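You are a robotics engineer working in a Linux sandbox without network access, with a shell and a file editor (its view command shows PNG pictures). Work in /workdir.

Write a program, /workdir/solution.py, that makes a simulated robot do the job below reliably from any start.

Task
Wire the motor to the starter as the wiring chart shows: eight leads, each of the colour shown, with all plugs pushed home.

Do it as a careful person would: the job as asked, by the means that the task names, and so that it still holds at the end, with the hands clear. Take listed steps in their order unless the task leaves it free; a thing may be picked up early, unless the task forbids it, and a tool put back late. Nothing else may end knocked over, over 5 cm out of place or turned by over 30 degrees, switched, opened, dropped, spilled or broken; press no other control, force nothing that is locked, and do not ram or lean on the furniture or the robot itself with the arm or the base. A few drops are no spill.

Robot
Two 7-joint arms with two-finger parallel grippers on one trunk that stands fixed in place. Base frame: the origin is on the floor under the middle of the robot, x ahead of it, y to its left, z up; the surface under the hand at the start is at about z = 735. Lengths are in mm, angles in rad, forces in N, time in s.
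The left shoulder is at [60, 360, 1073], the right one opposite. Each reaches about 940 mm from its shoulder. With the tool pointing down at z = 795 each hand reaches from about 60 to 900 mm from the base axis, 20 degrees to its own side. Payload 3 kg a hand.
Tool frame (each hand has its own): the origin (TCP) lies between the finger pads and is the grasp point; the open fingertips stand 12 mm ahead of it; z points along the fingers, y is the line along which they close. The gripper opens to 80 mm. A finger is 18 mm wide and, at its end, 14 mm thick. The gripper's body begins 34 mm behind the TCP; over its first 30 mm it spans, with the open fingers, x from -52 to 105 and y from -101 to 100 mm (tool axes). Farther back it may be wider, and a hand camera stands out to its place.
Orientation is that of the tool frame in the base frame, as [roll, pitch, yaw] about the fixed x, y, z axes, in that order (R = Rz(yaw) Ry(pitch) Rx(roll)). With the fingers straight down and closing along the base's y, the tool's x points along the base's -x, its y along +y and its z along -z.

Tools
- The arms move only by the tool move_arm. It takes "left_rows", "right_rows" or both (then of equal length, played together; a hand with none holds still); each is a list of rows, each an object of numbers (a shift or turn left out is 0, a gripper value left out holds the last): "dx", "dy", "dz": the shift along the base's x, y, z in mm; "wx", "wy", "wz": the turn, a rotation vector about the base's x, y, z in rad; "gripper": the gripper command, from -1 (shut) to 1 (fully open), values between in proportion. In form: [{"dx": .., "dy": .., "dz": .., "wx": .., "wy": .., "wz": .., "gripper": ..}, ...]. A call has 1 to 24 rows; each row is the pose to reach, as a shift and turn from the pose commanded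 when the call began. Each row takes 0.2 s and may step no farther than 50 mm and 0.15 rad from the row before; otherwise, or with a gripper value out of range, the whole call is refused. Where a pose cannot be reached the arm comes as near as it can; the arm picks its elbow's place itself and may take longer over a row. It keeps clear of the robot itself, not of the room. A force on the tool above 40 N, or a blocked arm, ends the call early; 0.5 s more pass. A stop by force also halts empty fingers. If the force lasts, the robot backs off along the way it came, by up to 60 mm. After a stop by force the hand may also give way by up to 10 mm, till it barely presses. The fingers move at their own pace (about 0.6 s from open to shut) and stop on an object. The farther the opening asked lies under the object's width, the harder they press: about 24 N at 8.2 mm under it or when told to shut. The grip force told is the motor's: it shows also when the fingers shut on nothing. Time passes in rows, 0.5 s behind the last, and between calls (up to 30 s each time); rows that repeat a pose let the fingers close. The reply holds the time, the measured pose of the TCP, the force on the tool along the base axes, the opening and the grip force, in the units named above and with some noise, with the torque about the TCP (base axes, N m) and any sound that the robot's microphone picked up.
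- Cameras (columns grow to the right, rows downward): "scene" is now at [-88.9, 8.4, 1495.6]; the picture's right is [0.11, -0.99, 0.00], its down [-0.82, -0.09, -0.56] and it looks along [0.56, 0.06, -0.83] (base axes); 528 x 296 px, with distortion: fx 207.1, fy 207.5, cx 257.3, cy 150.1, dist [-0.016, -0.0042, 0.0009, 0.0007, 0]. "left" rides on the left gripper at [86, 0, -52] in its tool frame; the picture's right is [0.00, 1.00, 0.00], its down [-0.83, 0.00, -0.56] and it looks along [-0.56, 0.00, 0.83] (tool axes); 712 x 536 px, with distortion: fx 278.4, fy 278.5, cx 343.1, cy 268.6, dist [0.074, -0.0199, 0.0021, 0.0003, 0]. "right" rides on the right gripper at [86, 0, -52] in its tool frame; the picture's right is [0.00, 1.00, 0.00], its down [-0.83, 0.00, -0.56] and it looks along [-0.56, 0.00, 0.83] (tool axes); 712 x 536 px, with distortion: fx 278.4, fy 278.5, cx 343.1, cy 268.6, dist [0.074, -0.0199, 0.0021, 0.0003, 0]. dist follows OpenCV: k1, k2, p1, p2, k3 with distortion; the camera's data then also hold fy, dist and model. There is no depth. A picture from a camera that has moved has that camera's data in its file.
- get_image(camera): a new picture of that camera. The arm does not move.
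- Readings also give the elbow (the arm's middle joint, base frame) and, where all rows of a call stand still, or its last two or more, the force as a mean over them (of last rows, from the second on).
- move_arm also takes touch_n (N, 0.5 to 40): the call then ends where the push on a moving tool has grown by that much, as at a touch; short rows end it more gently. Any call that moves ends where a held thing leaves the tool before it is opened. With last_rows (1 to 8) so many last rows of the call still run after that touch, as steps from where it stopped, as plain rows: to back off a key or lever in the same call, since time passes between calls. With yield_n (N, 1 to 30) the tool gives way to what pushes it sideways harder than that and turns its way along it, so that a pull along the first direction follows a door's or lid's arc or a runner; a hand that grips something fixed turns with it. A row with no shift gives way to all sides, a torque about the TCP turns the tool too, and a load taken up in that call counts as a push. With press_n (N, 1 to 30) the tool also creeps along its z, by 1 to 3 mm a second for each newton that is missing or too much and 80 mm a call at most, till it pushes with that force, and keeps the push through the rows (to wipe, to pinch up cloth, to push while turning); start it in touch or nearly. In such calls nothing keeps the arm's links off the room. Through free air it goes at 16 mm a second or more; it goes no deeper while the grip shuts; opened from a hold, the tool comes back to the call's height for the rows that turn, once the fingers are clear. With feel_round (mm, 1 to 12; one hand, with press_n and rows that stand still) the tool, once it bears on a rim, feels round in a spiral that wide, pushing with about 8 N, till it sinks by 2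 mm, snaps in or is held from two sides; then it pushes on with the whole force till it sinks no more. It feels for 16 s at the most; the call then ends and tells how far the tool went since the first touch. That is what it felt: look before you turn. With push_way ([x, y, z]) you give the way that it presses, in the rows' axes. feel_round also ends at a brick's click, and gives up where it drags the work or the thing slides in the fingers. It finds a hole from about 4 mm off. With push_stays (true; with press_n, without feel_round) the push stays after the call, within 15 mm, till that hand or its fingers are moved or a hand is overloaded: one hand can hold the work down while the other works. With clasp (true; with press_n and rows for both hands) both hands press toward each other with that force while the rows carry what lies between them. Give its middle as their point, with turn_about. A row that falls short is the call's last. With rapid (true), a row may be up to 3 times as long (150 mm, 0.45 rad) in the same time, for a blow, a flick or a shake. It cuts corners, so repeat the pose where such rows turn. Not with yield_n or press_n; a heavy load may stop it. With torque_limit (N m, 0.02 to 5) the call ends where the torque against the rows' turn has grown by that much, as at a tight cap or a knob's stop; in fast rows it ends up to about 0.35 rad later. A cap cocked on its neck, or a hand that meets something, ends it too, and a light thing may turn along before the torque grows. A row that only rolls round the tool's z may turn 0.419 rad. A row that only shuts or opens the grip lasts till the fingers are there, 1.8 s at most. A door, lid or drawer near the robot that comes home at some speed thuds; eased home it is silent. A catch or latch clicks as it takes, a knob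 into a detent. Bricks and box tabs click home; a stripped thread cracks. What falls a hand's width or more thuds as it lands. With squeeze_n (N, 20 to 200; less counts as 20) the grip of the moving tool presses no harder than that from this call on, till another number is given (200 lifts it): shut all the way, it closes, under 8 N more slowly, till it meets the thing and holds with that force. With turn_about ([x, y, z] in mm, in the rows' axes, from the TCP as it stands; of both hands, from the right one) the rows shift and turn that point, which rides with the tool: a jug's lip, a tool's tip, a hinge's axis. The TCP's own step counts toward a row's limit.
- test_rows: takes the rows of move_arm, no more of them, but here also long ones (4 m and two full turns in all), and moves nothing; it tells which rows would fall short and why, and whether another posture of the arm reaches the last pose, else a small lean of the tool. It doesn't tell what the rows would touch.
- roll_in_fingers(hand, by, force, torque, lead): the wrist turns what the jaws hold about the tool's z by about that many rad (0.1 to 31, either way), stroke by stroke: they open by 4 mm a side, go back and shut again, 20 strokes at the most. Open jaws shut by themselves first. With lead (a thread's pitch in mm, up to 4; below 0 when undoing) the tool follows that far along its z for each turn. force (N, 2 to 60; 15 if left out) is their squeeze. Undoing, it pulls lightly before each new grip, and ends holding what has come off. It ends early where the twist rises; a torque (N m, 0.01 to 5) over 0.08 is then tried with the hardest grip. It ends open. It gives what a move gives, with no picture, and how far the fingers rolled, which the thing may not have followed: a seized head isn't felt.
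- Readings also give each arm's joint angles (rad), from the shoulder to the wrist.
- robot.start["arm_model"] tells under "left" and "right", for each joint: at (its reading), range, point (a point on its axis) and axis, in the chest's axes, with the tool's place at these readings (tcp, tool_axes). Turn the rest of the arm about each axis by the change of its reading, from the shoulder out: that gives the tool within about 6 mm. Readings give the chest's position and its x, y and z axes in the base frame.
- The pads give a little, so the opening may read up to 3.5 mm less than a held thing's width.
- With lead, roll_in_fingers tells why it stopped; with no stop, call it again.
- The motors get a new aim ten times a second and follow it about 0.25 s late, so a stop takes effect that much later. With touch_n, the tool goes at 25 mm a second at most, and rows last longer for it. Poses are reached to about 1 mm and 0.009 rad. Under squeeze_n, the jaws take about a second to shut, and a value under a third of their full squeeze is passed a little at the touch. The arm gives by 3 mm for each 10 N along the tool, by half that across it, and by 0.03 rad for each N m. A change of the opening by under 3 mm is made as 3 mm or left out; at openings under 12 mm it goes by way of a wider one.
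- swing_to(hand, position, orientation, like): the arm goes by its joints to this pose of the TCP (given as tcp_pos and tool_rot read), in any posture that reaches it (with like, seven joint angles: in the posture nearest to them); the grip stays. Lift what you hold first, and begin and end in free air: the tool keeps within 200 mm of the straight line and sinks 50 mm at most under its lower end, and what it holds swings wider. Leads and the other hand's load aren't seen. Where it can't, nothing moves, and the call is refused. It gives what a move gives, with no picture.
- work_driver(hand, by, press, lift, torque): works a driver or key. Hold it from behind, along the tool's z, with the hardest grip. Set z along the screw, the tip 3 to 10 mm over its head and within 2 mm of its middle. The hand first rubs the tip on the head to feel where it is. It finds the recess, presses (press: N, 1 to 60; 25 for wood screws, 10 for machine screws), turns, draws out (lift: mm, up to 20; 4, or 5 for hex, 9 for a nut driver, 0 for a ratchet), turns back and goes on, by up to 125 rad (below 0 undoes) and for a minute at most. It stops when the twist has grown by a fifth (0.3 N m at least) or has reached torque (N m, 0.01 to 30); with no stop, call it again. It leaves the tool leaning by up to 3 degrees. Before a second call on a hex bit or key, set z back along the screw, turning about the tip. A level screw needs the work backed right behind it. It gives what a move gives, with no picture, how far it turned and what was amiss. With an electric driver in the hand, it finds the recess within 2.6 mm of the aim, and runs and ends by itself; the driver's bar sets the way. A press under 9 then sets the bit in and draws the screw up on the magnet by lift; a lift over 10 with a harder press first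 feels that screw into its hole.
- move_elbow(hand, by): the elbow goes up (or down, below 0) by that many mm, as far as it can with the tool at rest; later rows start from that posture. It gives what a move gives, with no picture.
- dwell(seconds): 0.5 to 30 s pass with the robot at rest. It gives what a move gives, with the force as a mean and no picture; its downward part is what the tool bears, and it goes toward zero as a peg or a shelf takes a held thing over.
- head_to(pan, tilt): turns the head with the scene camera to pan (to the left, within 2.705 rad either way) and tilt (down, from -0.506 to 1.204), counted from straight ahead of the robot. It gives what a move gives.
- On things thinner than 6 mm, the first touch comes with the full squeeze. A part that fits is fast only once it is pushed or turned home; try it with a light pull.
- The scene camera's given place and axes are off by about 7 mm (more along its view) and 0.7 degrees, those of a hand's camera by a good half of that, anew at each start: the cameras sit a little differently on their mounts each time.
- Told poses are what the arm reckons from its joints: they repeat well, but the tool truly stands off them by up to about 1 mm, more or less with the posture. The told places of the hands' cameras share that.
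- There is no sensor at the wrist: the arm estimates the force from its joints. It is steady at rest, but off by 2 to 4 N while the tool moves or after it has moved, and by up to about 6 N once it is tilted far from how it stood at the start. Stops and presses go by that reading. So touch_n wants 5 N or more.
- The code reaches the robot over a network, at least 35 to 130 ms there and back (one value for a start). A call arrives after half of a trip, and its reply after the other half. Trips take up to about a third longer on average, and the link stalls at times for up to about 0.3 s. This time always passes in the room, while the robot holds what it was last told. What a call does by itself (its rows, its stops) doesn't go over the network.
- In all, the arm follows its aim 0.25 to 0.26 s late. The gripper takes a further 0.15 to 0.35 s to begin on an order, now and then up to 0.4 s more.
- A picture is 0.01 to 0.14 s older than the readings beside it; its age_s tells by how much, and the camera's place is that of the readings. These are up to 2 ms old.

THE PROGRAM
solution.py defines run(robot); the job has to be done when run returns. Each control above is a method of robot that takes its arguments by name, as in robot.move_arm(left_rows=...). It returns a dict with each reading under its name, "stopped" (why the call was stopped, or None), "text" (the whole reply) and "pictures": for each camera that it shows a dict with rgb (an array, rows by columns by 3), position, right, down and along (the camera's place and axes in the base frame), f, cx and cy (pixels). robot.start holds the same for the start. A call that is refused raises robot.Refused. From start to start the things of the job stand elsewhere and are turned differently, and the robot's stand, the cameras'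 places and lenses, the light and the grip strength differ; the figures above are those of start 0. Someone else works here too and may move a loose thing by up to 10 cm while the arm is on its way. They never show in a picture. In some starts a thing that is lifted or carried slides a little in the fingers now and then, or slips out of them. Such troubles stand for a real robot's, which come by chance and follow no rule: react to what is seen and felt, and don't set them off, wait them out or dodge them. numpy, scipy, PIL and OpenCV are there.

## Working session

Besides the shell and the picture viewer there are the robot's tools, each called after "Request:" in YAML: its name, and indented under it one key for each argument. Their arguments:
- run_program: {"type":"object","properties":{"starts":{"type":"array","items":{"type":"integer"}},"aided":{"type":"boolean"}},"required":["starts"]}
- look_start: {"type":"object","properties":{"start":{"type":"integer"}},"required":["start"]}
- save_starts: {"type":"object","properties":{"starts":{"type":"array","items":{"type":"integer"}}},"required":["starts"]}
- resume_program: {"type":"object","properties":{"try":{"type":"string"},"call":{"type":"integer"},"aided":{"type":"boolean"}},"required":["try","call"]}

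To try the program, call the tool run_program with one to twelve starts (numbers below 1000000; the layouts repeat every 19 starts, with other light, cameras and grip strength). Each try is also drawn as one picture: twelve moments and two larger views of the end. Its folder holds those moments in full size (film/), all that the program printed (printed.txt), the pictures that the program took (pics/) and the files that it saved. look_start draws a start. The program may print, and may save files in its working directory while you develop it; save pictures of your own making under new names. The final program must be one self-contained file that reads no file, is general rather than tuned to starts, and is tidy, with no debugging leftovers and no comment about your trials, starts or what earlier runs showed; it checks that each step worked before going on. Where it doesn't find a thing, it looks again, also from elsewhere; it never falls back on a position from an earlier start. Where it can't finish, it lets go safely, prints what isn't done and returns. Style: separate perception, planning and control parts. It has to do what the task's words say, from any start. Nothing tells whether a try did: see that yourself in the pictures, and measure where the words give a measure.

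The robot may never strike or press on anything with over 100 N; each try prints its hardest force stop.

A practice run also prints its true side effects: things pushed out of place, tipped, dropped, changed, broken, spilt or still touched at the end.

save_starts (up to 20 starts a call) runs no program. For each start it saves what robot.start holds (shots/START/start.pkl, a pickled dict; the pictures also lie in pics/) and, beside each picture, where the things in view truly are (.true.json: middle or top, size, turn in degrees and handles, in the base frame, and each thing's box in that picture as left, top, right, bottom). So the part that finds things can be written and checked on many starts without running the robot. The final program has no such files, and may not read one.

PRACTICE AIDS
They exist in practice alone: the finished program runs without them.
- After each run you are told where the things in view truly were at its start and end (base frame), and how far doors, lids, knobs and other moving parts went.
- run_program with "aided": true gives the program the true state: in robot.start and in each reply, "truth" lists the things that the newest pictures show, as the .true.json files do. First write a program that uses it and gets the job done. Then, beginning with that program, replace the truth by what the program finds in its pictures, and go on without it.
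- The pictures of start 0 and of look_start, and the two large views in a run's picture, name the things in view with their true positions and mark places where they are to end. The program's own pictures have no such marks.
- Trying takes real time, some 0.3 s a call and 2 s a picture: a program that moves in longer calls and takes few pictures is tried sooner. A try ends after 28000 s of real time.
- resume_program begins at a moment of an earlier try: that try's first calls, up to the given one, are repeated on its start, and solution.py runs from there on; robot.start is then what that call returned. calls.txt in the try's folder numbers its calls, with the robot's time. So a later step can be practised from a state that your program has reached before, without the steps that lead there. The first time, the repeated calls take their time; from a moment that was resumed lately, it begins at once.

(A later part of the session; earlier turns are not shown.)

```bash
cd /workdir && cat src/50_arm.py src/60_skills.py
```

```text
# ----------------------------------------------------------------------------- control: the arms

class Arm:
    """One arm, moved in the bench frame."""

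    def __init__(self, rig, name):
        self.rig, self.name = rig, name
        self.side = 1 if name == "left" else -1
        self.calibration = Calibration()

    def reading(self, key):
        return self.rig.readings[f"{self.name}_{key}"]

    @property
    def position(self):
        return self.calibration.to_bench(self.reading("tcp_pos"))

    @property
    def axes(self):
        fingers_down = Rotation.from_euler("xyz", [np.pi, 0, np.pi])
        return self.calibration.turn.inv() * Rotation.from_euler("xyz", self.reading("tool_rot")) * fingers_down.inv()

    @property
    def gap(self):
        return self.reading("finger_gap")

    @property
    def force(self):
        return self.calibration.turn.apply(self.reading("ft_force"), inverse=True)

    @property
    def reach(self):
        return Reach(self.side, self.calibration.to_bench([60.0, self.side * 360.0, 1073.0]))

    def picture(self):
        reply = self.rig.robot.get_image(camera=self.name)
        keep(self, reply)  #DEV
        return reply["pictures"][self.name]

    def view(self):
        return View(self.picture(), self.calibration)

    def rows(self, waypoints, opening=None, step=40.0, sway=1):
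        """Rows that lead through the (position, axes) waypoints; None keeps what was before.

        Each row is the mean of sway successive ones: a load that swings with that period stays calm.
        """
        start, start_axes = self.position, self.axes
        here, here_axes = start, start_axes
        path = [np.zeros(6)] * (sway - 1)
        for there, there_axes in waypoints:
            there = here if there is None else np.asarray(there, float)
            there_axes = here_axes if there_axes is None else there_axes
            turn = (there_axes * here_axes.inv()).as_rotvec()
            count = int(np.ceil(max(np.linalg.norm(there - here) / step, np.linalg.norm(turn) / 0.13, 1)))
            for part in np.arange(1, count + 1) / count:
                shift = here + part * (there - here) - start
                turned = Rotation.from_rotvec(part * turn) * here_axes * start_axes.inv()
                path.append(self.calibration.turn.apply([shift, turned.as_rotvec()]).ravel())
            here, here_axes = there, there_axes
        path += path[-1:] * (sway - 1)
        gripper = {} if opening is None else {"gripper": float(np.clip(opening / 40 - 1, -1, 1))}
        return [dict(zip(("dx", "dy", "dz", "wx", "wy", "wz"), np.mean(path[k:k + sway], axis=0).tolist()), **gripper)
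                for k in range(len(path) - sway + 1)]

    def follow(self, waypoints, opening=None, step=40.0, sway=1, rest=0, **options):
        """Moves through the waypoints; tells whether the hand got to the last one unhindered."""
        rows = self.rows(waypoints, opening, step, sway)
        position, axes = waypoints[-1]
        return (self.rig.play({self.name: rows + rows[-1:] * rest}, **options)
                and (position is None or np.linalg.norm(self.position - position) < 8)
                and (axes is None or (self.axes * axes.inv()).magnitude() < 0.06))

    def move(self, position=None, axes=None, **options):
        return self.follow([(position, axes)], **options)

    def settle(self, position, axes, tolerance):
        """Takes out what is left of the error after a move to this pose."""
        for _ in range(3):
            if np.linalg.norm(self.position - position) > tolerance:
                self.move(position, axes, step=20.0)

    def set_fingers(self, opening):
        return self.move(opening=opening, rest=2)

    def rise(self, height):
        return self.move(np.append(self.position[:2], max(height, self.position[2])))

    def withdraw(self):
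        """Takes the hand up and out to its own side."""
        rest = self.calibration.to_bench([380.0, self.side * 500.0, 1060.0])
        if np.linalg.norm(self.position - rest) > 30:
            self.rise(130)
            self.move(rest, hand_axes())
# ----------------------------------------------------------------------------- control: handling leads

HELD_SPREAD = np.array([1.0, 2.0, 0.7, 0.015, 0.02])      # how far a held plug may sit off: x, y, z, yaw, pitch


class Mishap(Exception):
    """A step did not work; the table has to be looked at anew."""


class Hand(Arm):
    """An arm that takes, lays and plugs in; held is the plug between its fingers, in the hand's frame."""
    held = None

    def go(self, waypoints, **options):
        arrived = self.follow(waypoints, **options)
        if self.held and self.gap < 7:
            colour, self.held = self.held.colour, None
            raise Mishap(f"a {colour} plug left the fingers")
        if not arrived:
            raise Mishap(f"the {self.name} hand did not get where it was sent")

    def in_hand(self, plug):
        back = self.axes.inv()
        return plug.moved(back, -back.apply(self.position))

    def come_down(self, grip, height, opening):
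        """Lowers the open fingers round a grip's place until their tips are at this height or touch."""
        place = np.append(grip.place[:2], height + FINGER_LENGTH)
        self.go([(place + 20 * Z, grip.axes)], opening=opening, step=25)
        self.settle(place + 20 * Z, grip.axes, 0.8)
        self.move(place, grip.axes, step=6, touch_n=8)
        if self.position[2] - FINGER_LENGTH > max(grip.place[2] - 0.5, height + 1.5):
            raise Mishap("something is in the fingers' way")

    def shut_on(self, plug):
        self.set_fingers(0)
        note("shut", self.gap, self.reading("gripper_force"))  #DEV
        if not 9 < self.gap < 12.7:
            raise Mishap(f"the fingers missed a {plug.colour} plug")
        held = self.in_hand(plug)
        self.held = replace(held, middle=np.array([np.hypot(*held.middle[:2]), 0, held.middle[2]]), yaw=0.0)

    def let_go(self, opening):
        self.held = None
        self.set_fingers(opening)
        self.move(self.position + 30 * Z, step=12)
        self.rise(115)

    # loose leads

    def look_closely(self, plug, grip, top):
        """Measures a loose plug from two sides; gives it with a map of its surroundings."""
        views = []
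        for across in (30, -30):
            above = np.append(laid_out(np.array([-15.0, across]), plug.middle, grip.yaw), 75)
            self.go([(self.reach.within(above), hand_axes(grip.yaw))], opening=30)
            views.append(self.view())
        x, y, _ = plug.middle
        table = TableMap(views, (x - 70, x + 70), (y - 70, y + 70))
        found = [p for p in find_plugs(table, top, plug.colour, 3)
                 if np.linalg.norm(p.middle - plug.middle) < 15 and abs(wrap(p.yaw - plug.yaw)) < 0.6]
        if not found:
            raise Mishap(f"a {plug.colour} plug is no longer where it was")
        return fit_lying_plug(views, found[0]), table

    def take(self, plug, grip, top):
        """Grips a loose plug by its body; the fingertips stay above cables that lie beside it."""
        plug, table = self.look_closely(plug, grip, top)
        grip = plan_grip(plug, self.reach)
        if grip is None:
            raise Mishap(f"a {plug.colour} plug lies out of the hand's reach")
        note("close", show(plug), "crowd", crowding(table, grip), "back", np.linalg.norm(grip.place - plug.middle), "lean", grip.lean)  #DEV
        tips = 4.8 if crowding(table, grip) > 0.02 else 1.5 + 5 * grip.lean
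        self.come_down(grip, max(tips, grip.place[2] - 4.5), 20 + 22 * abs(wrap(grip.yaw - plug.yaw)))
        self.shut_on(plug)

    def take_cable(self, grip):
        """Pinches a cable off the table."""
        self.go([(grip.place + 90 * Z, grip.axes)], opening=20)
        self.come_down(grip, 0.3, 20)
        self.set_fingers(0)
        note("shut on cable", self.gap, self.position)  #DEV

    def lay(self, far_end, route):
        """Lifts the whole lead off the table and lets it down again along the route."""
        above = self.reach.within(np.array([np.clip(far_end[0] + 60, -160, -40), far_end[1], HANG_HEIGHT]))
        self.go([(self.position + 30 * Z, None)], step=15)
        self.go([(above, hand_axes())], step=30, sway=3)
        self.go([(route[0], hand_axes())], step=42, sway=6)
        self.go([(point, None) for point in route[1:]], step=26)

    def lift(self):
        self.go([(self.position + 30 * Z, None), (np.append(self.position[:2], 105), None)], step=15)

    def put_down(self):
        """Sets what is held on the table under the hand and lets go."""
        self.move(np.append(self.position[:2], 14.5), step=8, touch_n=8)
        self.let_go(24)

    # plugs and sockets

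    def look_at(self, box, position, axes, **options):
        """A picture of a box from about this pose, by which the box has been found anew."""
        for across in (0, 25, -25):
            self.go([(position + across * Y, axes)], step=25, rest=1, **options)
            view = self.view()
            if box.follow(view):
                note("box", box.sockets[0], box.pose[:2], np.degrees(box.yaw))  #DEV
                return view
        raise Mishap("a terminal box is not where it was")

    def find_hole(self, box, socket):
        """Sets the held plug's pin into the socket; gives how deep it went, or None if it missed."""
        view = self.look_at(box, *holding_pose(self.held, box.place(SOCKETS[socket]) + 70 * Z, box.yaw))
        plug = self.in_hand(fit_plug([view], self.held.moved(self.axes, self.position), HELD_SPREAD))
        note("held", show(self.held), "| firm", show(plug))  #DEV
        hole, way = box.place(SOCKETS[socket]), heading(box.yaw)
        position, axes = holding_pose(plug, hole - 5 * way, box.yaw)

        def depth():
            return (plug.moved(self.axes, self.position).at(PIN_TIP) - hole) @ way

        self.go([(position + 45 * Z, axes), (position, axes)], step=15)
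        self.settle(position, axes, 0.6)
        self.move(position + 10.5 * way, axes, step=3.5, touch_n=8)
        note("probe", depth(), self.force, self.position - position)  #DEV
        if depth() < 3:
            spy(self, "miss")  #DEV
            self.move(rest=2, press_n=10, feel_round=6, push_way=self.calibration.turn.apply(way).tolist())
            note("feel", depth(), self.position - position)  #DEV
        if depth() > 3:
            return depth()
        self.go([(self.position - 10 * way, axes), (position - 5 * way + 45 * Z, axes)], step=10)
        return None

    def push_home(self, box, missing):
        """Pushes a plug in, and on in short strokes until it snaps; the box may yield meanwhile."""
        way = heading(box.yaw)
        for stroke in [missing + 4.0] + [3.0] * 6:
            self.move(self.position + stroke * way, step=3, touch_n=24)
            note("push", stroke, self.force, self.rig.sounds)  #DEV
            if "snap" in self.rig.sounds or self.force @ way < -25:
                break
        self.let_go(16)

    def plug_in(self, box, socket):
        """Plugs in the held plug and lets go; tells whether it was heard to snap."""
        self.rig.sounds = ""
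        for _ in range(2):
            depth = self.find_hole(box, socket)
            if depth is not None:
                self.push_home(box, HOME_DEPTH - depth)
                return "snap" in self.rig.sounds
        raise Mishap(f"a {self.held.colour} plug does not find its socket")

    def inspect(self, box, socket, colour):
        """The plug in a socket and how far it stands out from home, or None if none is seen there."""
        for across in (0, 18):
            view = self.look_at(box, box.place(SOCKETS[socket]) + [-35, across, 81], hand_axes(), opening=40)
            plug = fit_seated_plug(view, colour, box, socket)
            out = (box.place(SOCKETS[socket]) - plug.at(BODY_FRONT)) @ heading(box.yaw)
            note("seated", socket, show(plug), "out", out)  #DEV
            if plug.score > (0.65 if colour == "white" else 0.45):
                return plug, out
        return None

    def straddle(self, plug, back):
        """Brings the fingers down on both sides of a seated plug, between its neighbours."""
        self.come_down(Grip(plug.at(-back), plug.yaw), SOCKET_HEIGHT - 5, 16)

    def make_sure(self, box, socket, colour):
        """Pushes a plug that stands out home by its rear shoulder; gives what is left, None for no plug."""
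        for attempt in range(3):
            seen = self.inspect(box, socket, colour)
            if seen is None:
                return None
            plug, out = seen
            if out < HOME_TOLERANCE or attempt == 2:
                return out
            self.straddle(plug, 25)
            self.set_fingers(0)
            self.rig.sounds = ""
            self.push_home(box, out + 2)

    def unplug(self, box, socket, colour):
        seen = self.inspect(box, socket, colour)
        if seen:
            self.straddle(seen[0], 3)
            self.shut_on(seen[0])
            self.move(self.position - 28 * heading(box.yaw), step=4)
        return bool(seen)
```

```bash
cd /workdir && cat src/70_rig.py src/80_job.py dev/shim.py dev/build.py
```

```text
class Rig:
    """The robot with its latest readings and the sounds that it has heard."""

    def __init__(self, robot):
        self.robot = robot
        self.readings = robot.start
        self.sounds = ""
        self.left, self.right = Hand(self, "left"), Hand(self, "right")
        self.arms = (self.left, self.right)

    def play(self, rows_of, **options):
        """Plays rows for one or both hands, in as many calls as it takes."""
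        length = max(map(len, rows_of.values()))
        rows_of = {name: rows + rows[-1:] * (length - len(rows)) for name, rows in rows_of.items()}
        for first in range(0, length, 24):
            call = {f"{name}_rows": [rebased(row, rows[first - 1]) if first else row
                                     for row in rows[first:first + 24]] for name, rows in rows_of.items()}
            self.readings = self.robot.move_arm(**call, **options)
            self.sounds += " ".join(line for line in self.readings["text"].splitlines() if line.startswith("heard"))
            note("move", list(call), [np.round(a.position, 1) for a in self.arms if a.name in rows_of], (self.readings["stopped"] or "")[:90], self.readings["text"].count("heard") and self.sounds[-30:], options, self.readings["time_s"])  #DEV
            if self.readings["stopped"]:
                return False
        return True


def rebased(row, origin):
    """The row as a shift and turn from an earlier row."""
    turn, earlier = (Rotation.from_rotvec([r["wx"], r["wy"], r["wz"]]) for r in (row, origin))
    shift = {key: row[key] - origin[key] for key in ("dx", "dy", "dz")}
    return {**row, **shift, **dict(zip(("wx", "wy", "wz"), map(float, (turn * earlier.inv()).as_rotvec())))}


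# ----------------------------------------------------------------------------- the job

SEARCH_POSES = ((1, 100.0), (-1, 0.0), (1, 300.0), (-1, -250.0))        # side of the hand, y in the base frame
CALIBRATION_POSES = ((-170, 110, 150, 0, 10, 0), (-100, 110, 60, 0, 0, 0), (-130, 160, 90, -25, 0, 0),
                     (-130, 80, 90, 25, 0, 0), (-110, 110, 140, 0, -20, 0), (-140, 110, 130, 0, 0, 18),
                     (-140, 110, 130, 0, 0, -18), (-35, 127, 115, 0, 0, 0))   # x, y, z, yaw, pitch, roll
MOST_STEPS, MOST_SETBACKS = 70, 12


class Job:
    def __init__(self, robot):
        self.rig = Rig(robot)
        self.boxes = {}
        self.planner = None
        self.home = set()
        self.steps = 0

    def call(self, side):
        """Sends the other hand out of the way and gives this one."""
        hand, other = self.rig.arms[::side]
        other.withdraw()
        return hand

    def box_of(self, socket):
        return self.boxes[int(np.sign(SOCKET_Y[socket]))]

    # getting to know the bench

    def find_bench(self):
        for side, y in SEARCH_POSES:
            hand = self.call(side)
            hand.move([380, y, 215], hand_axes(pitch=np.radians(25)), opening=80)
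            row = find_socket_row(hand.view())
            if row is not None:
                return Calibration(bench=row + [0, 0, TABLE_HEIGHT, 0])
        raise Mishap("the sockets were not found")

    def calibrate_hand(self, side, guess):
        """Calibrates a hand's camera on the sockets and notes the labels of the box on its side."""
        hand = self.call(side)
        hand.calibration = guess
        for shift in (0, 25):
            pictures = []
            for x, y, z, *angles in CALIBRATION_POSES:
                hand.move([x, side * (y - shift), z], hand_axes(*np.radians(angles)), opening=80)
                pictures.append(hand.picture())
            fitted = calibrate(pictures, guess)
            note("cal", hand.name, fitted and (fitted.mount[:3], np.degrees(fitted.mount[3:]), fitted.bench[:3], np.degrees(fitted.bench[3])))  #DEV
            if fitted:
                fitted.gains = white_balance(View(pictures[0], fitted))
                hand.calibration = fitted
                self.boxes[side] = Box(np.flatnonzero(side * SOCKET_Y > 0), View(pictures[-1], fitted))
                return Calibration(bench=fitted.bench)
        raise Mishap(f"the {hand.name} camera could not be calibrated")

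    def read_wires(self):
        for side, x, z in ((1, -60, 335), (-1, -60, 335), (1, -100, 345), (-1, -30, 330)):
            hand = self.call(side)
            hand.move([x, 0, z], hand_axes(pitch=np.radians(45)), opening=80)
            wires = read_chart(hand.view(), self.boxes[1], self.boxes[-1])
            hand.move([-130, side * 150, 300], hand_axes())
            note("chart", wires and [(w.colour, w.motor, w.starter) for w in wires])  #DEV
            if wires:
                return wires
        raise Mishap("the chart could not be read")

    def overview(self, shift=0.0):
        """Pictures of the whole table, each hand looking at its own half."""
        views = []
        for y in (420.0, 150.0):
            poses = {hand: hand.reach.within(np.array([-190.0, hand.side * y + shift, 245.0])) for hand in self.rig.arms}
            self.rig.play({hand.name: hand.rows([(pose, hand_axes())], opening=80) for hand, pose in poses.items()})
            views += [hand.view() for hand in self.rig.arms]
        return views

    def set_up(self):
        self.calibrate_hand(-1, self.calibrate_hand(1, self.find_bench()))
        wires = self.read_wires()
        self.planner = Planner(wires, [hand.reach for hand in self.rig.arms], find_table_top(self.overview()))

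    # wiring

    def choose_step(self):
        """Looks the table over, from elsewhere again if need be, until a step is found."""
        planner = self.planner
        for shift in (0.0, 60.0, -60.0):
            table = TableMap(self.overview(shift), (-400, 0), (-660, 660))
            leads = [lead for colour in COLOURS for lead in find_leads(table, planner.top, colour, *planner.sockets_for(colour))]
            note("SURVEY", sorted(planner.plugged), [(l.colour, len(l.plugs), l.covered) for l in leads])  #DEV
            if step := planner.next_step(table, leads, last_resort=shift < 0):
                note("STEP", step.side, show(step.plug) if step.plug else step.grip, "->", step.socket, step.route[-1:] , "cost", step.cost)  #DEV
                return step
        raise Mishap("no lead that is still needed was found within reach")

    def check(self, hand, socket, snapped):
        """Notes whether a socket has its plug and whether that is home."""
        out = hand.make_sure(self.box_of(socket), socket, self.planner.colours[socket])
        if out is None and not snapped:
            self.planner.plugged.discard(socket)
        if out is not None and out < HOME_TOLERANCE:
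            self.home.add(socket)

    def pick_up(self, hand, step):
        if step.plug is None:
            hand.take_cable(step.grip)
        elif step.plug.socket is None:
            hand.take(step.plug, step.grip, self.planner.top)
        else:
            socket = step.plug.socket
            pulled = hand.unplug(self.box_of(socket), socket, step.plug.colour)
            self.planner.plugged.discard(socket)
            if not pulled:
                raise Mishap(f"a {step.plug.colour} plug has come out of its socket")

    def carry_out(self, hand, step):
        self.pick_up(hand, step)
        if step.route:
            hand.lay(step.far_end, step.route)
        else:
            hand.lift()
        if step.socket is None:
            hand.put_down()
            return
        snapped = hand.plug_in(self.box_of(step.socket), step.socket)
        self.planner.plugged.add(step.socket)
        self.check(hand, step.socket, snapped)
        if step.socket not in self.planner.plugged:
            raise Mishap(f"a {step.plug.colour} plug did not stay in its socket")

    def recover(self, hand, step):
        """Frees the hand after a mishap: a whole lead is laid aside, a second plug is put back."""
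        if hand.held:
            hand.rise(105)
            with suppress(Mishap):
                if step.route:
                    hand.lay(hand.position - 120 * X, parking_route(hand.side * 450.0, hand.side))
                else:
                    hand.go([(step.grip.place + 100 * Z, step.grip.axes)], step=20)
            hand.put_down()
        else:
            hand.let_go(max(hand.gap, 16))

    def wire_up(self):
        """Takes step after step until every socket has a plug."""
        planner = self.planner
        while len(planner.plugged) < len(SOCKETS):
            self.steps += 1
            if self.steps > MOST_STEPS or len(planner.failures) > MOST_SETBACKS:
                raise Mishap("too many steps have failed")
            step = self.choose_step()
            hand = self.call(step.side)
            try:
                self.carry_out(hand, step)
            except Mishap as mishap:
                print(f"Trying again: {mishap}.")
                note("MISHAP", mishap)  #DEV
                planner.failures.append(step)
                self.recover(hand, step)

    def check_all(self):
        """Looks at every plug once more, with the hand that is nearer to it."""
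        self.home.clear()
        for socket in sorted(self.planner.plugged):
            hand = self.call(min(self.planner.reaches, key=lambda reach: reach.distance(SOCKETS[socket])).side)
            try:
                self.check(hand, socket, snapped=False)
            except Mishap as mishap:
                print(f"Socket {socket + 1} from the left could not be checked: {mishap}.")
                hand.let_go(max(hand.gap, 16))

    def run(self):
        try:
            self.set_up()
            for _ in range(3):
                self.wire_up()
                self.check_all()
                if len(self.home) == len(SOCKETS):
                    break
        except (Mishap, self.rig.robot.Refused) as trouble:
            print(f"Giving up: {trouble}.")
        for hand in self.rig.arms:
            if hand.held:
                hand.put_down()
            hand.withdraw()
        missing = [socket + 1 for socket in range(len(SOCKETS)) if socket not in self.home]
        print(f"Not done: no plug is home in sockets {missing}, counted from the left." if missing
              else "All eight leads are wired as the chart shows, with all plugs home.")


def run(robot):
    Job(robot).run()
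import pickle, os
np.set_printoptions(precision=1, suppress=True, linewidth=200)
_count = [0]
def note(*a):
    with open('dev.txt', 'a') as f:
        print(*[('%.2f' % x if isinstance(x, (float, np.floating)) else x) for x in a], file=f)
def keep(arm, reply):
    c = arm.calibration
    with open('log.pkl', 'ab') as f:
        pickle.dump(dict(arm=arm.name, pic=reply['pictures'][arm.name], cal=(c.mount, c.bench, c.gains), truth=reply.get('truth'),
                         pos=arm.position, axes=arm.axes.as_rotvec(), gap=arm.gap), f)
    note('PIC', _count[0], arm.name, 't', arm.rig.readings['time_s']); _count[0] += 1
def show(p):
    return '%s %s y%.0f p%.1f s%.2f' % (p.colour, np.round(p.middle, 1), np.degrees(p.yaw), np.degrees(p.pitch), p.score)
def spy(arm, tag):
    if tag == 'miss':
        arm.picture()
    else:
        r = arm.rig.robot.get_image(camera='scene')
        t = r.get('truth') or []
        note('SPY', tag, arm.position, [(np.round(arm.calibration.to_bench(p['centre'])), p['yaw'] - 90, p['tilt']) for p in t if p['name'].endswith('plug') and p['centre'][2] > 750])
import sys,glob,re
final='--final' in sys.argv; extra=[a for a in sys.argv[1:] if not a.startswith('--')]
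parts=[open(f).read().rstrip('\n') for f in sorted(glob.glob('/workdir/src/*.py'))]
src='\n\n\n'.join(parts)+'\n'
clean=''.join(l for l in src.splitlines(True) if '#DEV' not in l)
open('/workdir/dev/sol.py','w').write(clean)
out=clean if final else src+'\n\n'+'\n\n'.join(open(f).read() for f in ['/workdir/dev/shim.py']+extra)
open('/workdir/solution.py','w').write(out)
compile(out,'solution.py','exec')
```

```bash
cd /workdir && cat src/10_view.py
```

```text
# ----------------------------------------------------------------------------- perception: cameras

@dataclass
class Calibration:
    """How one arm sees the world: its camera's mounting error and where it finds the bench."""
    mount: np.ndarray = field(default_factory=lambda: np.zeros(6))
    bench: np.ndarray = field(default_factory=lambda: np.array([0.0, 0.0, TABLE_HEIGHT, 0.0]))
    gains: np.ndarray = field(default_factory=lambda: np.ones(3))

    @property
    def turn(self):
        return Rotation.from_rotvec([0, 0, self.bench[3]])

    def to_bench(self, point):
        return self.turn.apply(np.asarray(point, float) - self.bench[:3], inverse=True)

    def to_base(self, point):
        return self.turn.apply(np.asarray(point, float)) + self.bench[:3]


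class View:
    """A picture with its camera placed in the bench frame."""

    def __init__(self, picture, calibration):
        told = np.array([picture["right"], picture["down"], picture["along"]], float)
        axes = Rotation.from_rotvec(calibration.mount[3:]).as_matrix().T @ told
        self.axes = axes @ calibration.turn.as_matrix()
        self.origin = calibration.to_bench(picture["position"] + calibration.mount[:3] @ told)
        self.focal = np.array([picture["f"], picture.get("fy", picture["f"])], float)
        self.centre = np.array([picture["cx"], picture["cy"]], float)
        self.distortion = np.asarray(picture.get("dist", np.zeros(5)), float)
        self.picture = picture
        self.gains = calibration.gains
        self._layers = {}

    def project(self, points):
        """Pixel places of points; those out of the lens's field land far outside the picture."""
        q = (np.asarray(points) - self.origin) @ self.axes.T
        depth = np.maximum(q[..., 2], 1e-3)
        x, y = q[..., 0] / depth, q[..., 1] / depth
        r2 = np.minimum(x * x + y * y, 3.5)
        k1, k2, p1, p2, k3 = self.distortion
        radial = 1 + r2 * (k1 + r2 * (k2 + r2 * k3))
        x, y = np.clip(x, -3, 3), np.clip(y, -3, 3)
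        u = x * radial + 2 * p1 * x * y + p2 * (r2 + 2 * x * x)
        v = y * radial + p1 * (r2 + 2 * y * y) + 2 * p2 * x * y
        return np.stack([u, v], axis=-1) * self.focal + self.centre

    def shows(self, points, margin=3):
        pixels = self.project(points)
        size = np.array(self.picture["rgb"].shape[1::-1])
        return np.all((pixels > margin) & (pixels < size - 1 - margin), axis=-1)

    def shows_past_fingers(self, points):
        """Whether points lie in that part of the picture which the fingers never cover."""
        return self.shows(points) & (self.project(points)[..., 1] < self.centre[1] + 0.28 * self.focal[1])

    def layer(self, name):
        """The white-balanced picture ("rgb"), its brightness ("grey") or one colour's strength."""
        if name not in self._layers:
            if name == "rgb":
                made = self.picture["rgb"].astype(np.float32) * self.gains.astype(np.float32)
            elif name == "grey":
                made = self.layer("rgb").mean(axis=2)
            else:
                made = colour_strength(self.layer("rgb"), name)
            self._layers[name] = made
        return self._layers[name]

    def sample(self, name, pixels):
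        return interpolate(self.layer(name), pixels, borderMode=cv2.BORDER_REPLICATE)

    def rectify(self, name, corner, right, down, size, step):
        """The layer as it lies on a plane, from corner on over size (width, height)."""
        return self.sample(name, self.project(plane_grid(corner, right, down, size, step)))


def interpolate(image, pixels, **border):
    """The image's values at pixel places (column, row) of any shape."""
    grid = np.asarray(pixels, np.float32).reshape(-1, pixels.shape[-2], 2)
    values = cv2.remap(image.astype(np.float32, copy=False), grid, None, cv2.INTER_LINEAR, **border)
    return values.reshape(pixels.shape[:-1] + image.shape[2:])


def brightest(rgb):
    return np.maximum(np.maximum(rgb[..., 0], rgb[..., 1]), rgb[..., 2])


def dimmest(rgb):
    return np.minimum(np.minimum(rgb[..., 0], rgb[..., 1]), rgb[..., 2])


def colour_excess(rgb, colour):
    """How much more of a lead's colour a pixel has than grey; for white, how much light of all kinds."""
    red, green, blue = np.moveaxis(rgb, -1, 0)
    if colour == "red":
        return 1.6 * (red - 1.25 * green)
    if colour == "yellow":
        return 2.0 * (np.minimum(red, green) - blue)
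    if colour == "blue":
        return 2.0 * (blue - np.maximum(red, green))
    if colour == "green":
        return 2.4 * (green - np.maximum(red, blue))
    return dimmest(rgb)


def colour_strength(rgb, colour):
    """A measure that is about 1 higher on a lead of this colour than on the table, in any light."""
    if colour == "white":
        return 3.0 * np.log(dimmest(rgb) + 15)
    return np.maximum(colour_excess(rgb, colour), 0) / (brightest(rgb) + 20)


def plane_grid(corner, right, down, size, step):
    across, along = (np.arange(0, length + step / 2, step, dtype=np.float32) for length in size)
    return corner + across[None, :, None] * right + along[:, None, None] * down


def best_match(picture, template, least, mask=None):
    """The (column, row) at which the template fits into the picture, or None if it fits nowhere."""
    match = np.nan_to_num(cv2.matchTemplate(picture, template, cv2.TM_CCOEFF_NORMED, mask=mask), posinf=0, neginf=0)
    _, top, _, (column, row) = cv2.minMaxLoc(match)
    if top < least or not (0 < row < match.shape[0] - 1 and 0 < column < match.shape[1] - 1):
        return None
    before, _, after = np.array([match[row, column - 1:column + 2], match[row - 1:row + 2, column]]).T
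    return [column, row] + 0.5 * (before - after) / np.minimum(before - 2 * top + after, -1e-9)


# ----------------------------------------------------------------------------- perception: sockets

def find_socket_row(view):
    """Rough place and turn of the row of sockets, as (x, y, z, yaw) in the view's frame."""
    step, corner = 2.0, np.array([1000.0, 700.0, SOCKET_HEIGHT])
    grid = plane_grid(corner, -Y, -X, (1200, 700), step)
    grey = np.log(view.sample("grey", view.project(grid)) + 10)
    core = cv2.blur(grey, (4, 5))
    beside = np.minimum(np.roll(core, 6, axis=1), np.roll(core, -6, axis=1))
    darkness = np.clip(np.minimum(beside, np.roll(core, -12, axis=0)) - core, 0, 0.6)
    darkness *= view.shows(grid)
    padded = np.pad(darkness, 130)
    rows, columns = darkness.shape
    best = (0.0, None)
    for yaw in np.radians(np.arange(-20, 20.1, 1.0)):
        for scale in (0.96, 0.98, 1.0, 1.02, 1.04):
            total = np.zeros_like(darkness)
            for y in SOCKET_Y * scale / step:
                row, column = 130 + round(y * np.sin(yaw)), 130 - round(y * np.cos(yaw))
                total += padded[row:row + rows, column:column + columns]
            _, top, _, (column, row) = cv2.minMaxLoc(total)
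            if top > best[0]:
                middle = view.origin + (grid[row, column] - view.origin) / scale
                best = (top, np.append(middle - SOCKET_HEIGHT * Z, yaw))
    return best[1] if best[0] > 4.0 else None


def measure_ring(view, socket, reach):
    """Where on the front plane the socket's black ring is seen, or None if it is hidden."""
    step, half = 0.25, 8.5
    if not view.shows(SOCKETS[socket], margin=15):
        return None
    offsets = np.arange(-half, half + step / 2, step)
    radius = np.hypot(*np.meshgrid(offsets, offsets))
    template = np.clip((radius - RING_RADIUS) + 0.5, 0, 1).astype(np.float32)
    mask = ((radius > 3.8) & (radius < half)).astype(np.float32)
    span = half + reach
    patch = view.rectify("grey", SOCKETS[socket] + span * (Y + Z), -Y, -Z, (2 * span, 2 * span), step)
    found = best_match(patch, template, 0.86, mask)
    return None if found is None else SOCKETS[socket] - (found * step - reach) @ [Y, Z]


def calibrate(pictures, guess):
    """Fits camera mounting and bench pose to the rings in several pictures; None if that fails."""
    spread = np.array([6.0, 6, 6, 0.015, 0.015, 0.015])
    fitted = guess
    for reach in (13, 8, 4):
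        seen = []
        for picture in pictures:
            view = View(picture, fitted)
            rings = {s: ring for s in range(16) if (ring := measure_ring(view, s, reach)) is not None}
            if rings:
                seen.append((picture, list(rings), view.project(np.array(list(rings.values())))))
        count = sum(len(sockets) for _, sockets, _ in seen)
        if count < 8:
            return None

        def misfit(p):
            trial = Calibration(p[:6], p[6:])
            errors = [(View(picture, trial).project(SOCKETS[sockets]) - pixels).ravel()
                      for picture, sockets, pixels in seen]
            return np.concatenate(errors + [0.3 * p[:6] / spread, [0.1 * (p[8] - TABLE_HEIGHT)]])

        result = least_squares(misfit, np.append(fitted.mount, fitted.bench), loss="soft_l1",
                               f_scale=0.4, x_scale=np.append(spread, [5, 5, 5, 0.01]))
        fitted = Calibration(result.x[:6], result.x[6:], guess.gains)
    good = np.mean(np.abs(result.fun[:2 * count]) < 1.0) > 0.85 and count >= 5 * len(pictures)
    return fitted if good else None


def white_balance(view):
    """Channel gains that make the boxes' light grey front neutral."""
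    front = view.rectify("rgb", np.array([0.0, 230, 22]), -Y, -Z, (460, 12), 2.0) / view.gains
    colour = np.median(front.reshape(-1, 3), axis=0)
    return colour.mean() / colour




class Box:
    """A terminal box. It stands loose and may slide under a push, so it is followed by its labels."""
    STEP = 0.4

    def __init__(self, sockets, view):
        self.sockets = list(sockets)
        self.middle = SOCKETS[self.sockets].mean(axis=0)
        self.pose = np.zeros(3)
        self.labels = [self.label(view, socket) for socket in self.sockets]

    @property
    def yaw(self):
        return self.pose[2]

    def place(self, points, pose=None):
        """Where points of the box, given as they were at first, are now."""
        x, y, yaw = self.pose if pose is None else pose
        return self.middle + [x, y, 0] + Rotation.from_rotvec(yaw * Z).apply(points - self.middle)

    def label(self, view, socket, margin=0.0):
        size = LABEL_SIZE + 2 * margin
        corner = self.place(LABELS[socket] + size / 2 @ [Y, Z])
        return view.rectify("grey", corner, heading(self.yaw - np.pi / 2), -Z, size, self.STEP)

    def follow(self, view):
        """Takes the box's pose from a picture; tells whether enough labels were found for that."""
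        for reach in (14.0, 2.8):
            sockets, pixels = [], []
            for socket, label in zip(self.sockets, self.labels):
                found = best_match(self.label(view, socket, reach), label, 0.85)
                if found is not None and view.shows(self.place(LABELS[socket]), margin=20):
                    sockets.append(socket)
                    pixels.append(view.project(self.place(LABELS[socket] - (found * self.STEP - reach) @ [Y, Z])))
            if len(sockets) < 2:
                return False

            def misfit(pose):
                return np.append(view.project(self.place(LABELS[sockets], pose)) - pixels, 10 * (pose[2] - self.yaw))

            self.pose = least_squares(misfit, self.pose, loss="soft_l1", f_scale=0.4, x_scale=[1, 1, 0.01]).x
        return True
```

```bash
cd /workdir && cat src/20_leads.py src/30_chart.py; ls; ls dev tmp | head -100; cat dev/ctx.py dev/mis.py
```

```text
# ----------------------------------------------------------------------------- perception: leads

@dataclass(eq=False)
class Plug:
    colour: str
    middle: np.ndarray
    yaw: float
    pitch: float = 0.0
    score: float = 1.0
    socket: int = None

    def at(self, along):
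        return self.middle + along * heading(self.yaw, self.pitch)

    def moved(self, turn, shift):
        """The same plug after a turn about the origin and a shift."""
        x, y, z = turn.apply(heading(self.yaw, self.pitch))
        return Plug(self.colour, turn.apply(self.middle) + shift, np.arctan2(y, x), np.arcsin(z), self.score)


@dataclass(eq=False)
class Lead:
    """A cable's course on the table with its loose plugs; covered is the length under other leads."""
    colour: str
    plugs: list
    course: np.ndarray
    covered: float


class TableMap:
    """The strength of each lead colour over a part of the table, as seen from above."""
    STEP = 1.5

    def __init__(self, views, x_range, y_range):
        self.corner = np.array([x_range[1], y_range[1], 5.0])
        self.grid = plane_grid(self.corner, -Y, -X, (y_range[1] - y_range[0], x_range[1] - x_range[0]), self.STEP)
        strengths, distances = zip(*map(self.measure, views))
        nearest = np.argmin(distances, axis=0)
        self.seen = np.isfinite(np.min(distances, axis=0))
        self.strength = {c: np.choose(nearest, [s[c] for s in strengths]) for c in COLOURS}
        self.anywhere = {c: np.max([s[c] for s in strengths], axis=0) for c in COLOURS}
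        self.taken = np.max(list(self.strength.values()), axis=0)

    def measure(self, view):
        """Each colour's strength against its surroundings, and how far from the camera it was seen."""
        seen = view.shows_past_fingers(self.grid) & (self.grid[..., 0] < -6)
        rgb = view.sample("rgb", view.project(self.grid))
        ground = cv2.medianBlur(np.clip(rgb, 0, 255).astype(np.uint8), 35).astype(np.float32)
        strength = {}
        for colour in COLOURS:
            behind = cv2.dilate(ground, np.ones((15, 15))) if colour == "white" else ground
            excess = np.maximum(colour_excess(rgb, colour) - colour_excess(behind, colour), 0)
            share = np.minimum(1.4 * excess / (cv2.dilate(excess, np.ones((5, 5))) + 1), 1)
            strength[colour] = np.clip(colour_strength(rgb, colour) - colour_strength(behind, colour), 0, 1) * share * seen
        strength["white"] *= np.clip(2 - 5.7 * (brightest(rgb) - dimmest(rgb)) / (brightest(rgb) + 20), 0, 1)
        return strength, np.where(seen, np.linalg.norm(self.grid - view.origin, axis=2), np.inf)

    def sample(self, layer, points, outside=0.0):
        cells = (self.corner[:2] - np.asarray(points)[..., :2]) / self.STEP
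        return interpolate(layer, cells[..., ::-1], borderValue=outside)


@dataclass
class TableTop:
    """Where the table's front, left and right edges are."""
    front: float
    left: float
    right: float

    def bears(self, points, margin=0.0):
        x, y = points[..., 0], points[..., 1]
        return (x > self.front + margin) & (y < self.left - margin) & (y > self.right + margin)


def find_table_top(views):
    """Finds the edges as the first sharp drop in brightness on the way out from the sockets."""
    def edge(start, outward, sideways, length):
        grid = plane_grid(start, outward, sideways, (length, 150), 2.0)
        view = min(views, key=lambda v: np.linalg.norm(v.origin - grid.mean(axis=(0, 1))))
        profile = np.median(np.log(view.sample("grey", view.project(grid)) + 10), axis=0)
        profile = ndimage.median_filter(profile, 21, mode="nearest")
        drop = profile[:-4] - profile[4:]
        return start + outward * 2.0 * (np.argmax(drop > 0.5 * drop.max()) + 3)

    return TableTop(np.median([edge(np.array([-150.0, y, 0]), -X, Y, 230)[0] for y in (-500, -220, 70, 350)]),
                    edge(np.array([-200.0, 420, 0]), Y, X, 300)[1], edge(np.array([-200.0, -420, 0]), -Y, X, 300)[1])


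def patch(alongs, acrosses):
    """Points (along, across) on both sides of a plug's axis."""
    return np.array([(a, side * c) for a in alongs for c in acrosses for side in (1, -1)], np.float32)


def laid_out(points, middles, yaw):
    """Where points given as (along, across) lie for plugs with these middles."""
    return np.asarray(middles)[..., None, :2] + points @ np.array([heading(yaw)[:2], heading(yaw + np.pi / 2)[:2]])


PLUG_PATTERN = ((1.0, patch(range(-11, 12, 4), (1.5, 4))),       # the body
                (0.3, patch((-16, -21, -27, -34), (0.7,))),      # boot and cable
                (-0.5, patch(range(-10, 14, 6), (9.5,))),        # free room beside the body,
                (-0.3, patch((19, 24), (1.5, 4.5))),             # ahead of it
                (-0.3, patch((-22, -28, -34), (6,))))            # and beside the boot


def find_plugs(table, top, colour, most):
    """The best matches, at most so many, for a loose plug of this colour."""
    strength = table.strength[colour]
    bulk = cv2.blur(strength, (7, 7)).ravel()
    likely = np.flatnonzero((bulk > 0.42) & top.bears(table.grid, -5).ravel())
    places = table.grid.reshape(-1, 3)[likely[np.argsort(-bulk[likely])[:2000]]]
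    if not len(places):
        return []
    yaws = np.radians(np.arange(-180, 180, 7.5))
    scores = np.array([sum(weight * table.sample(strength, laid_out(points, places, yaw)).mean(axis=1)
                           for weight, points in PLUG_PATTERN) for yaw in yaws])
    best, turn = scores.max(axis=0), scores.argmax(axis=0)
    plugs = []
    while len(plugs) < most and best.max() > 0.6:
        k = best.argmax()
        plugs.append(Plug(colour, np.append(places[k, :2], PLUG_RADIUS), yaws[turn[k]], score=best[k]))
        for along in (-22, -11, 0, 11):
            best[np.linalg.norm(places - plugs[-1].at(along), axis=1) < 9] = 0
    return plugs


PLUG_OUTLINE = np.array(                                          # along, radius, angle from the side
    [(s, PLUG_RADIUS, a) for s in np.linspace(-11, 11, 7) for a in (0, 180)]
    + [(s, r, a) for s, r in ((-18.6, 4.0), (-21, 3.6), (-23.4, 3.2)) for a in (0, 180)]
    + [(BODY_FRONT, PLUG_RADIUS, a) for a in range(30, 151, 15)]
    + [(BODY_REAR, PLUG_RADIUS, a) for a in (-20, -32, -44, -136, -148, -160)])


def outline_contrast(view, colour, poses, margin):
    """How well the outlines of plugs at poses (x, y, z, yaw, pitch), seen from behind, lie on edges."""
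    axes = heading(poses[:, 3], poses[:, 4]).T
    sides = unit(np.cross(axes, view.origin - poses[:, :3]))
    along, radius, angle = PLUG_OUTLINE.T[:, :, None]
    outward = np.cos(np.radians(angle)) * sides[:, None] + np.sin(np.radians(angle)) * np.cross(sides, axes)[:, None]
    middles = poses[:, None, :3] + along * axes[:, None]
    inner, outer = (view.sample(colour, view.project(middles + (radius + k) * outward)) for k in (-margin, margin))
    return np.tanh((inner - outer) / 0.6).mean(axis=1)


def fit_plug(views, guess, spread):
    """Refines a plug's pose on its outline; spread (x, y, z, yaw, pitch) tells how far it may be off."""
    generator = np.random.default_rng(0)
    prior = np.append(guess.middle, [guess.yaw, guess.pitch])
    elite = prior + spread * generator.standard_normal((400, 5))
    for margin in (2.0, 1.6, 1.2, 0.9, 0.7, 0.6, 0.6, 0.6, 0.6):
        deviations = elite - elite.mean(axis=0)
        poses = elite.mean(axis=0) + 1.3 * generator.standard_normal((500, len(elite))) @ deviations / len(elite) ** 0.5
        contrast = np.mean([outline_contrast(view, guess.colour, poses, margin) for view in views], axis=0)
        elite = poses[np.argsort(0.01 * np.sum(((poses - prior) / spread) ** 2, axis=1) - contrast)[:40]]
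    pose = elite.mean(axis=0)
    return Plug(guess.colour, pose[:3], pose[3], pose[4], score=contrast.max())


def fit_lying_plug(views, guess):
    """A loose plug's pose; it counts as lying flat unless the pictures clearly show otherwise."""
    raised = fit_plug(views, guess, np.array([4, 3, 2.5, 0.1, 0.1]))
    if raised.middle[2] > PLUG_RADIUS + 1.6 or abs(raised.pitch) > 0.05:
        return raised
    flat = Plug(guess.colour, np.append(raised.middle[:2], PLUG_RADIUS), raised.yaw)
    return fit_plug(views, flat, np.array([2, 2, 1e-3, 0.05, 1e-4]))


def fit_seated_plug(view, colour, box, socket):
    """The plug in a socket, measured along the socket's axis."""
    guess = Plug(colour, box.place(SOCKETS[socket] - (BODY_FRONT + 2) * X), box.yaw)
    return fit_plug([view], guess, np.array([4, 0.5, 0.3, 0.015, 0.015]))


def trace_cable(table, plug):
    """Follows the cable from a plug's boot over its length, by a beam search that shuns sharp bends."""
    step, width = 4.0, 250
    own = np.maximum(table.strength[plug.colour], 0.75 * table.anywhere[plug.colour])
    reward = np.where(table.seen, np.maximum(own, 0.3 * table.taken), 0.3).astype(np.float32)
    bends = np.radians([0, 4, -4, 9, -9, 16, -16, 26, -26])
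    yaws, scores = plug.yaw + np.pi + np.radians([-8.0, 0, 8]), np.zeros(3)
    courses = np.tile(plug.at(BOOT_END)[:2], (3, 1, 1))
    for _ in range(int((CABLE_LENGTH - 10) / step)):
        turned = (yaws[:, None] + bends).ravel()
        points = np.repeat(courses[:, -1], len(bends), axis=0) + step * np.stack([np.cos(turned), np.sin(turned)], 1)
        totals = (scores[:, None] - 3.0 * bends ** 2).ravel() + table.sample(reward, points, outside=0.3)
        order = np.argsort(-totals)
        cells = np.round(np.column_stack([points / 1.5, turned / 0.12])[order]) @ [1e7, 1e3, 1]
        kept = order[np.sort(np.unique(cells, return_index=True)[1])[:width]]
        courses = np.concatenate([courses[kept // len(bends)], points[kept, None]], axis=1)
        yaws, scores = turned[kept], totals[kept]
    return courses[0]


def covered_length(table, colour, course):
    """How much of a cable lies under leads of other colours."""
    parts = np.linspace(0, 1, 4, endpoint=False)[:, None]
    steps = np.diff(course, axis=0)
    points = (course[:-1, None] + parts * steps[:, None]).reshape(-1, 2)
    normals = np.repeat(unit(steps) @ [[0, 1], [-1, 0]], len(parts), axis=0)
    own = np.max([table.sample(table.strength[colour], points + k * normals) for k in (-1.5, 0, 1.5)], axis=0)
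    others = np.max([table.sample(table.strength[c], points) for c in COLOURS if c != colour], axis=0)
    return float(np.sum((others > own + 0.2) & (own < 0.4)))


def find_leads(table, top, colour, empty, plugged):
    """The loose and the half-wired leads of a colour, given its empty and its plugged sockets."""
    def seated(plug):
        return any(plug.middle[0] > -60 and abs(plug.middle[1] - SOCKET_Y[socket]) < 25 for socket in plugged)

    plugs = [plug for plug in find_plugs(table, top, colour, len(empty | plugged)) if not seated(plug)][:len(empty)]
    courses = {plug: trace_cable(table, plug) for plug in plugs}

    def miss(a, b):
        tail = np.array([b.at(along)[:2] for along in np.arange(-70, 0, 4.0)])
        return np.linalg.norm(tail - courses[a][-1], axis=1).min()

    groups = []
    for a, b in sorted(permutations(plugs, 2), key=lambda pair: miss(*pair) + 0.2 * miss(*pair[::-1])):
        if miss(a, b) < 25 and a in plugs and b in plugs:
            groups.append([a, b])
            plugs = [plug for plug in plugs if plug not in (a, b)]
    return [Lead(colour, group, courses[group[0]], covered_length(table, colour, courses[group[0]]))
            for group in groups + [[plug] for plug in plugs]]
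# ----------------------------------------------------------------------------- perception: the chart

@dataclass(frozen=True)
class Wire:
    """One row of the chart: a lead's colour and the numbers of its two sockets."""
    colour: str
    motor: int
    starter: int


def ink(grey):
    """How much darker each pixel is than the ground that it is printed on."""
    return 1 - grey / (cv2.morphologyEx(grey, cv2.MORPH_CLOSE, np.ones((21, 21))) + 1)


def word_shape(darkness):
    """A word cut to its extent and brought to a standard size, as a unit vector."""
    rows, columns = np.nonzero(darkness > 0.55 * darkness.max())
    word = darkness[rows.min():rows.max() + 1, columns.min():columns.max() + 1]
    word = cv2.GaussianBlur(cv2.resize(word, (36, 20), interpolation=cv2.INTER_AREA), (0, 0), 1.0)
    return unit((word - word.mean()).ravel())


def name_sockets(words, box):
    """The socket whose label each word is, or None unless all of them match well."""
    likeness = np.array([word_shape(word) for word in words]) @ np.array([word_shape(ink(l)) for l in box.labels]).T
    rows, columns = linear_sum_assignment(-likeness)
    note("likeness", likeness[rows, columns].round(2).tolist(), np.sort(likeness, axis=1)[:, -2].round(2).tolist())  #DEV
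    return [box.sockets[k] for k in columns] if likeness[rows, columns].min() > 0.65 else None


def lead_colour(rgb):
    strengths = {colour: colour_strength(rgb, colour) for colour in COLOURS if colour != "white"}
    return max(strengths, key=strengths.get) if max(strengths.values()) > 0.35 else "white"


def read_chart(view, motor, starter):
    """The wires that the chart lists, or None. Each row has a coloured bar between two sockets' names."""
    rgb = view.rectify("rgb", np.array([CHART_DEPTH, 300, 400]), -Y, -Z, (600, 310), 0.5)
    painted = np.max([colour_strength(rgb, colour) for colour in COLOURS if colour != "white"], axis=0) > 0.4
    bars = np.flatnonzero(painted.mean(axis=0) > 0.15)
    if len(bars) < 200 or bars[0] < 150 or bars[-1] > rgb.shape[1] - 150:
        return None
    darkness = ink(rgb.mean(axis=2))
    left, right = darkness[:, bars[0] - 150:bars[0] - 16], darkness[:, bars[-1] + 16:bars[-1] + 150]
    lines = [line for line, in ndimage.find_objects(ndimage.label(left.max(axis=1) > 0.35)[0])]
    rows = [slice(max(line.start - 6, 0), line.stop + 6) for line in lines
            if 24 < line.stop - line.start < 56 and np.ptp(np.nonzero(left[line] > 0.35)[1]) < 105]
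    if len(rows) != len(motor.sockets):
        return None
    ends = name_sockets([left[row] for row in rows], motor), name_sockets([right[row] for row in rows], starter)
    if None in ends:
        return None
    colours = [lead_colour(np.median(rgb[row, bars[0] + 10:bars[0] + 60][12:-12], axis=(0, 1))) for row in rows]
    return [Wire(*row) for row in zip(colours, *ends)]
dev
pics
runs
shots
solution.py
src
start0
tmp
dev:
build.py
cal0.py
cam.py
ctx.py
ed.py
explib.py
last.py
logs.py
mis.py
sheet.py
shim.py
sol.py
stat.py
surv.py
viz.py
vl.py

tmp:
a.py
c1.py
c2.py
c3.py
c4.py
c5.py
c6.py
e.py
s0.png
s1.png
src_013
t1.py
t2.py
t3.py
t4.py
t5.py
t6.py
x_clear.py
import sys,re
L=open(f'/workdir/runs/{sys.argv[1]}/dev.txt').read().splitlines()
a,b=[next(i for i,l in enumerate(L) if l.startswith(f'PIC {k} ')) for k in sys.argv[2:4]]
for l in L[a:b+3]:
    if l.startswith('move') and len(sys.argv)<5: continue
    print(re.sub(r'\s+',' ',re.sub(r"array|_rows|[\[\]\(\)',]|np.float64|\{.*\}|stopped in row|the force on the tool changed by as much as was asked; the c?",'',l))[:150])
import sys,glob,re
pat=sys.argv[2]; n=int(sys.argv[3]) if len(sys.argv)>3 else 1
for d in sorted(glob.glob(f'/workdir/runs/{sys.argv[1]}*'),key=lambda d:int(d.split('start')[1])):
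    L=open(d+'/dev.txt').read().splitlines()
    for i,l in enumerate(L):
        if l.startswith('MISHAP') and re.search(pat,l):
            j=max(k for k in range(i) if L[k].startswith('STEP'))
            pic=[x.split()[1] for x in L[:i] if x.startswith('PIC')][-1]
            cl=lambda s:re.sub(r'\s+',' ',re.sub(r"array|move |_rows|[\[\]\(\)',]|\{.*\}",'',s))[:130]
            print(d.split('start')[1],'PIC',pic,cl(L[j]),'|',' | '.join(cl(x) for x in [x for x in L[j:i] if x.startswith('close')]+[x for x in L[j:i] if x.startswith('move')][-n:]))
```

```bash
cd /workdir && ls runs | tail -15; grep -n "STEP\|seated 14\|PIC" runs/015_start10/dev.txt | grep -B3 -A1 "seated 14" | head -20; cat runs/015_start10/printed.txt | tail -20
```

```text
013_start3
013_start7
014_start7
015_start0
015_start1
015_start10
015_start12
015_start2
015_start3
015_start4
015_start5
015_start6
015_start7
015_start8
015_start9
691:PIC 152 left t 824.50
698:PIC 153 left t 828.80
713:PIC 154 left t 843.90
715:seated 14 green [ -19.9 -200.5   34.1] y-1 p0.2 s0.61 out 6.51
731:PIC 155 left t 858.40
733:seated 14 green [ -19.2 -200.6   34.1] y-1 p0.2 s0.60 out 6.00
749:PIC 156 left t 874.10
751:seated 14 green [ -17.9 -200.4   34.1] y-1 p0.2 s0.61 out 4.94
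753:PIC 157 left t 878.40
--
981:PIC 206 right t 1134.60
985:PIC 207 right t 1136.10
989:PIC 208 right t 1137.60
991:seated 14 green [ -19.1 -200.2   34.1] y-1 p0.4 s0.62 out 4.91
1007:PIC 209 right t 1152.90
1009:seated 14 green [ -19.1 -200.4   34. ] y-1 p0.2 s0.61 out 5.19
1026:PIC 210 right t 1169.00
1028:seated 14 green [ -19.4 -200.1   34.1] y-1 p0.2 s0.61 out 5.48
1030:PIC 211 right t 1170.60
--
Trying again: the right hand did not get where it was sent.
Trying again: the right hand did not get where it was sent.
Not done: no plug is home in sockets [15], counted from the left.
```

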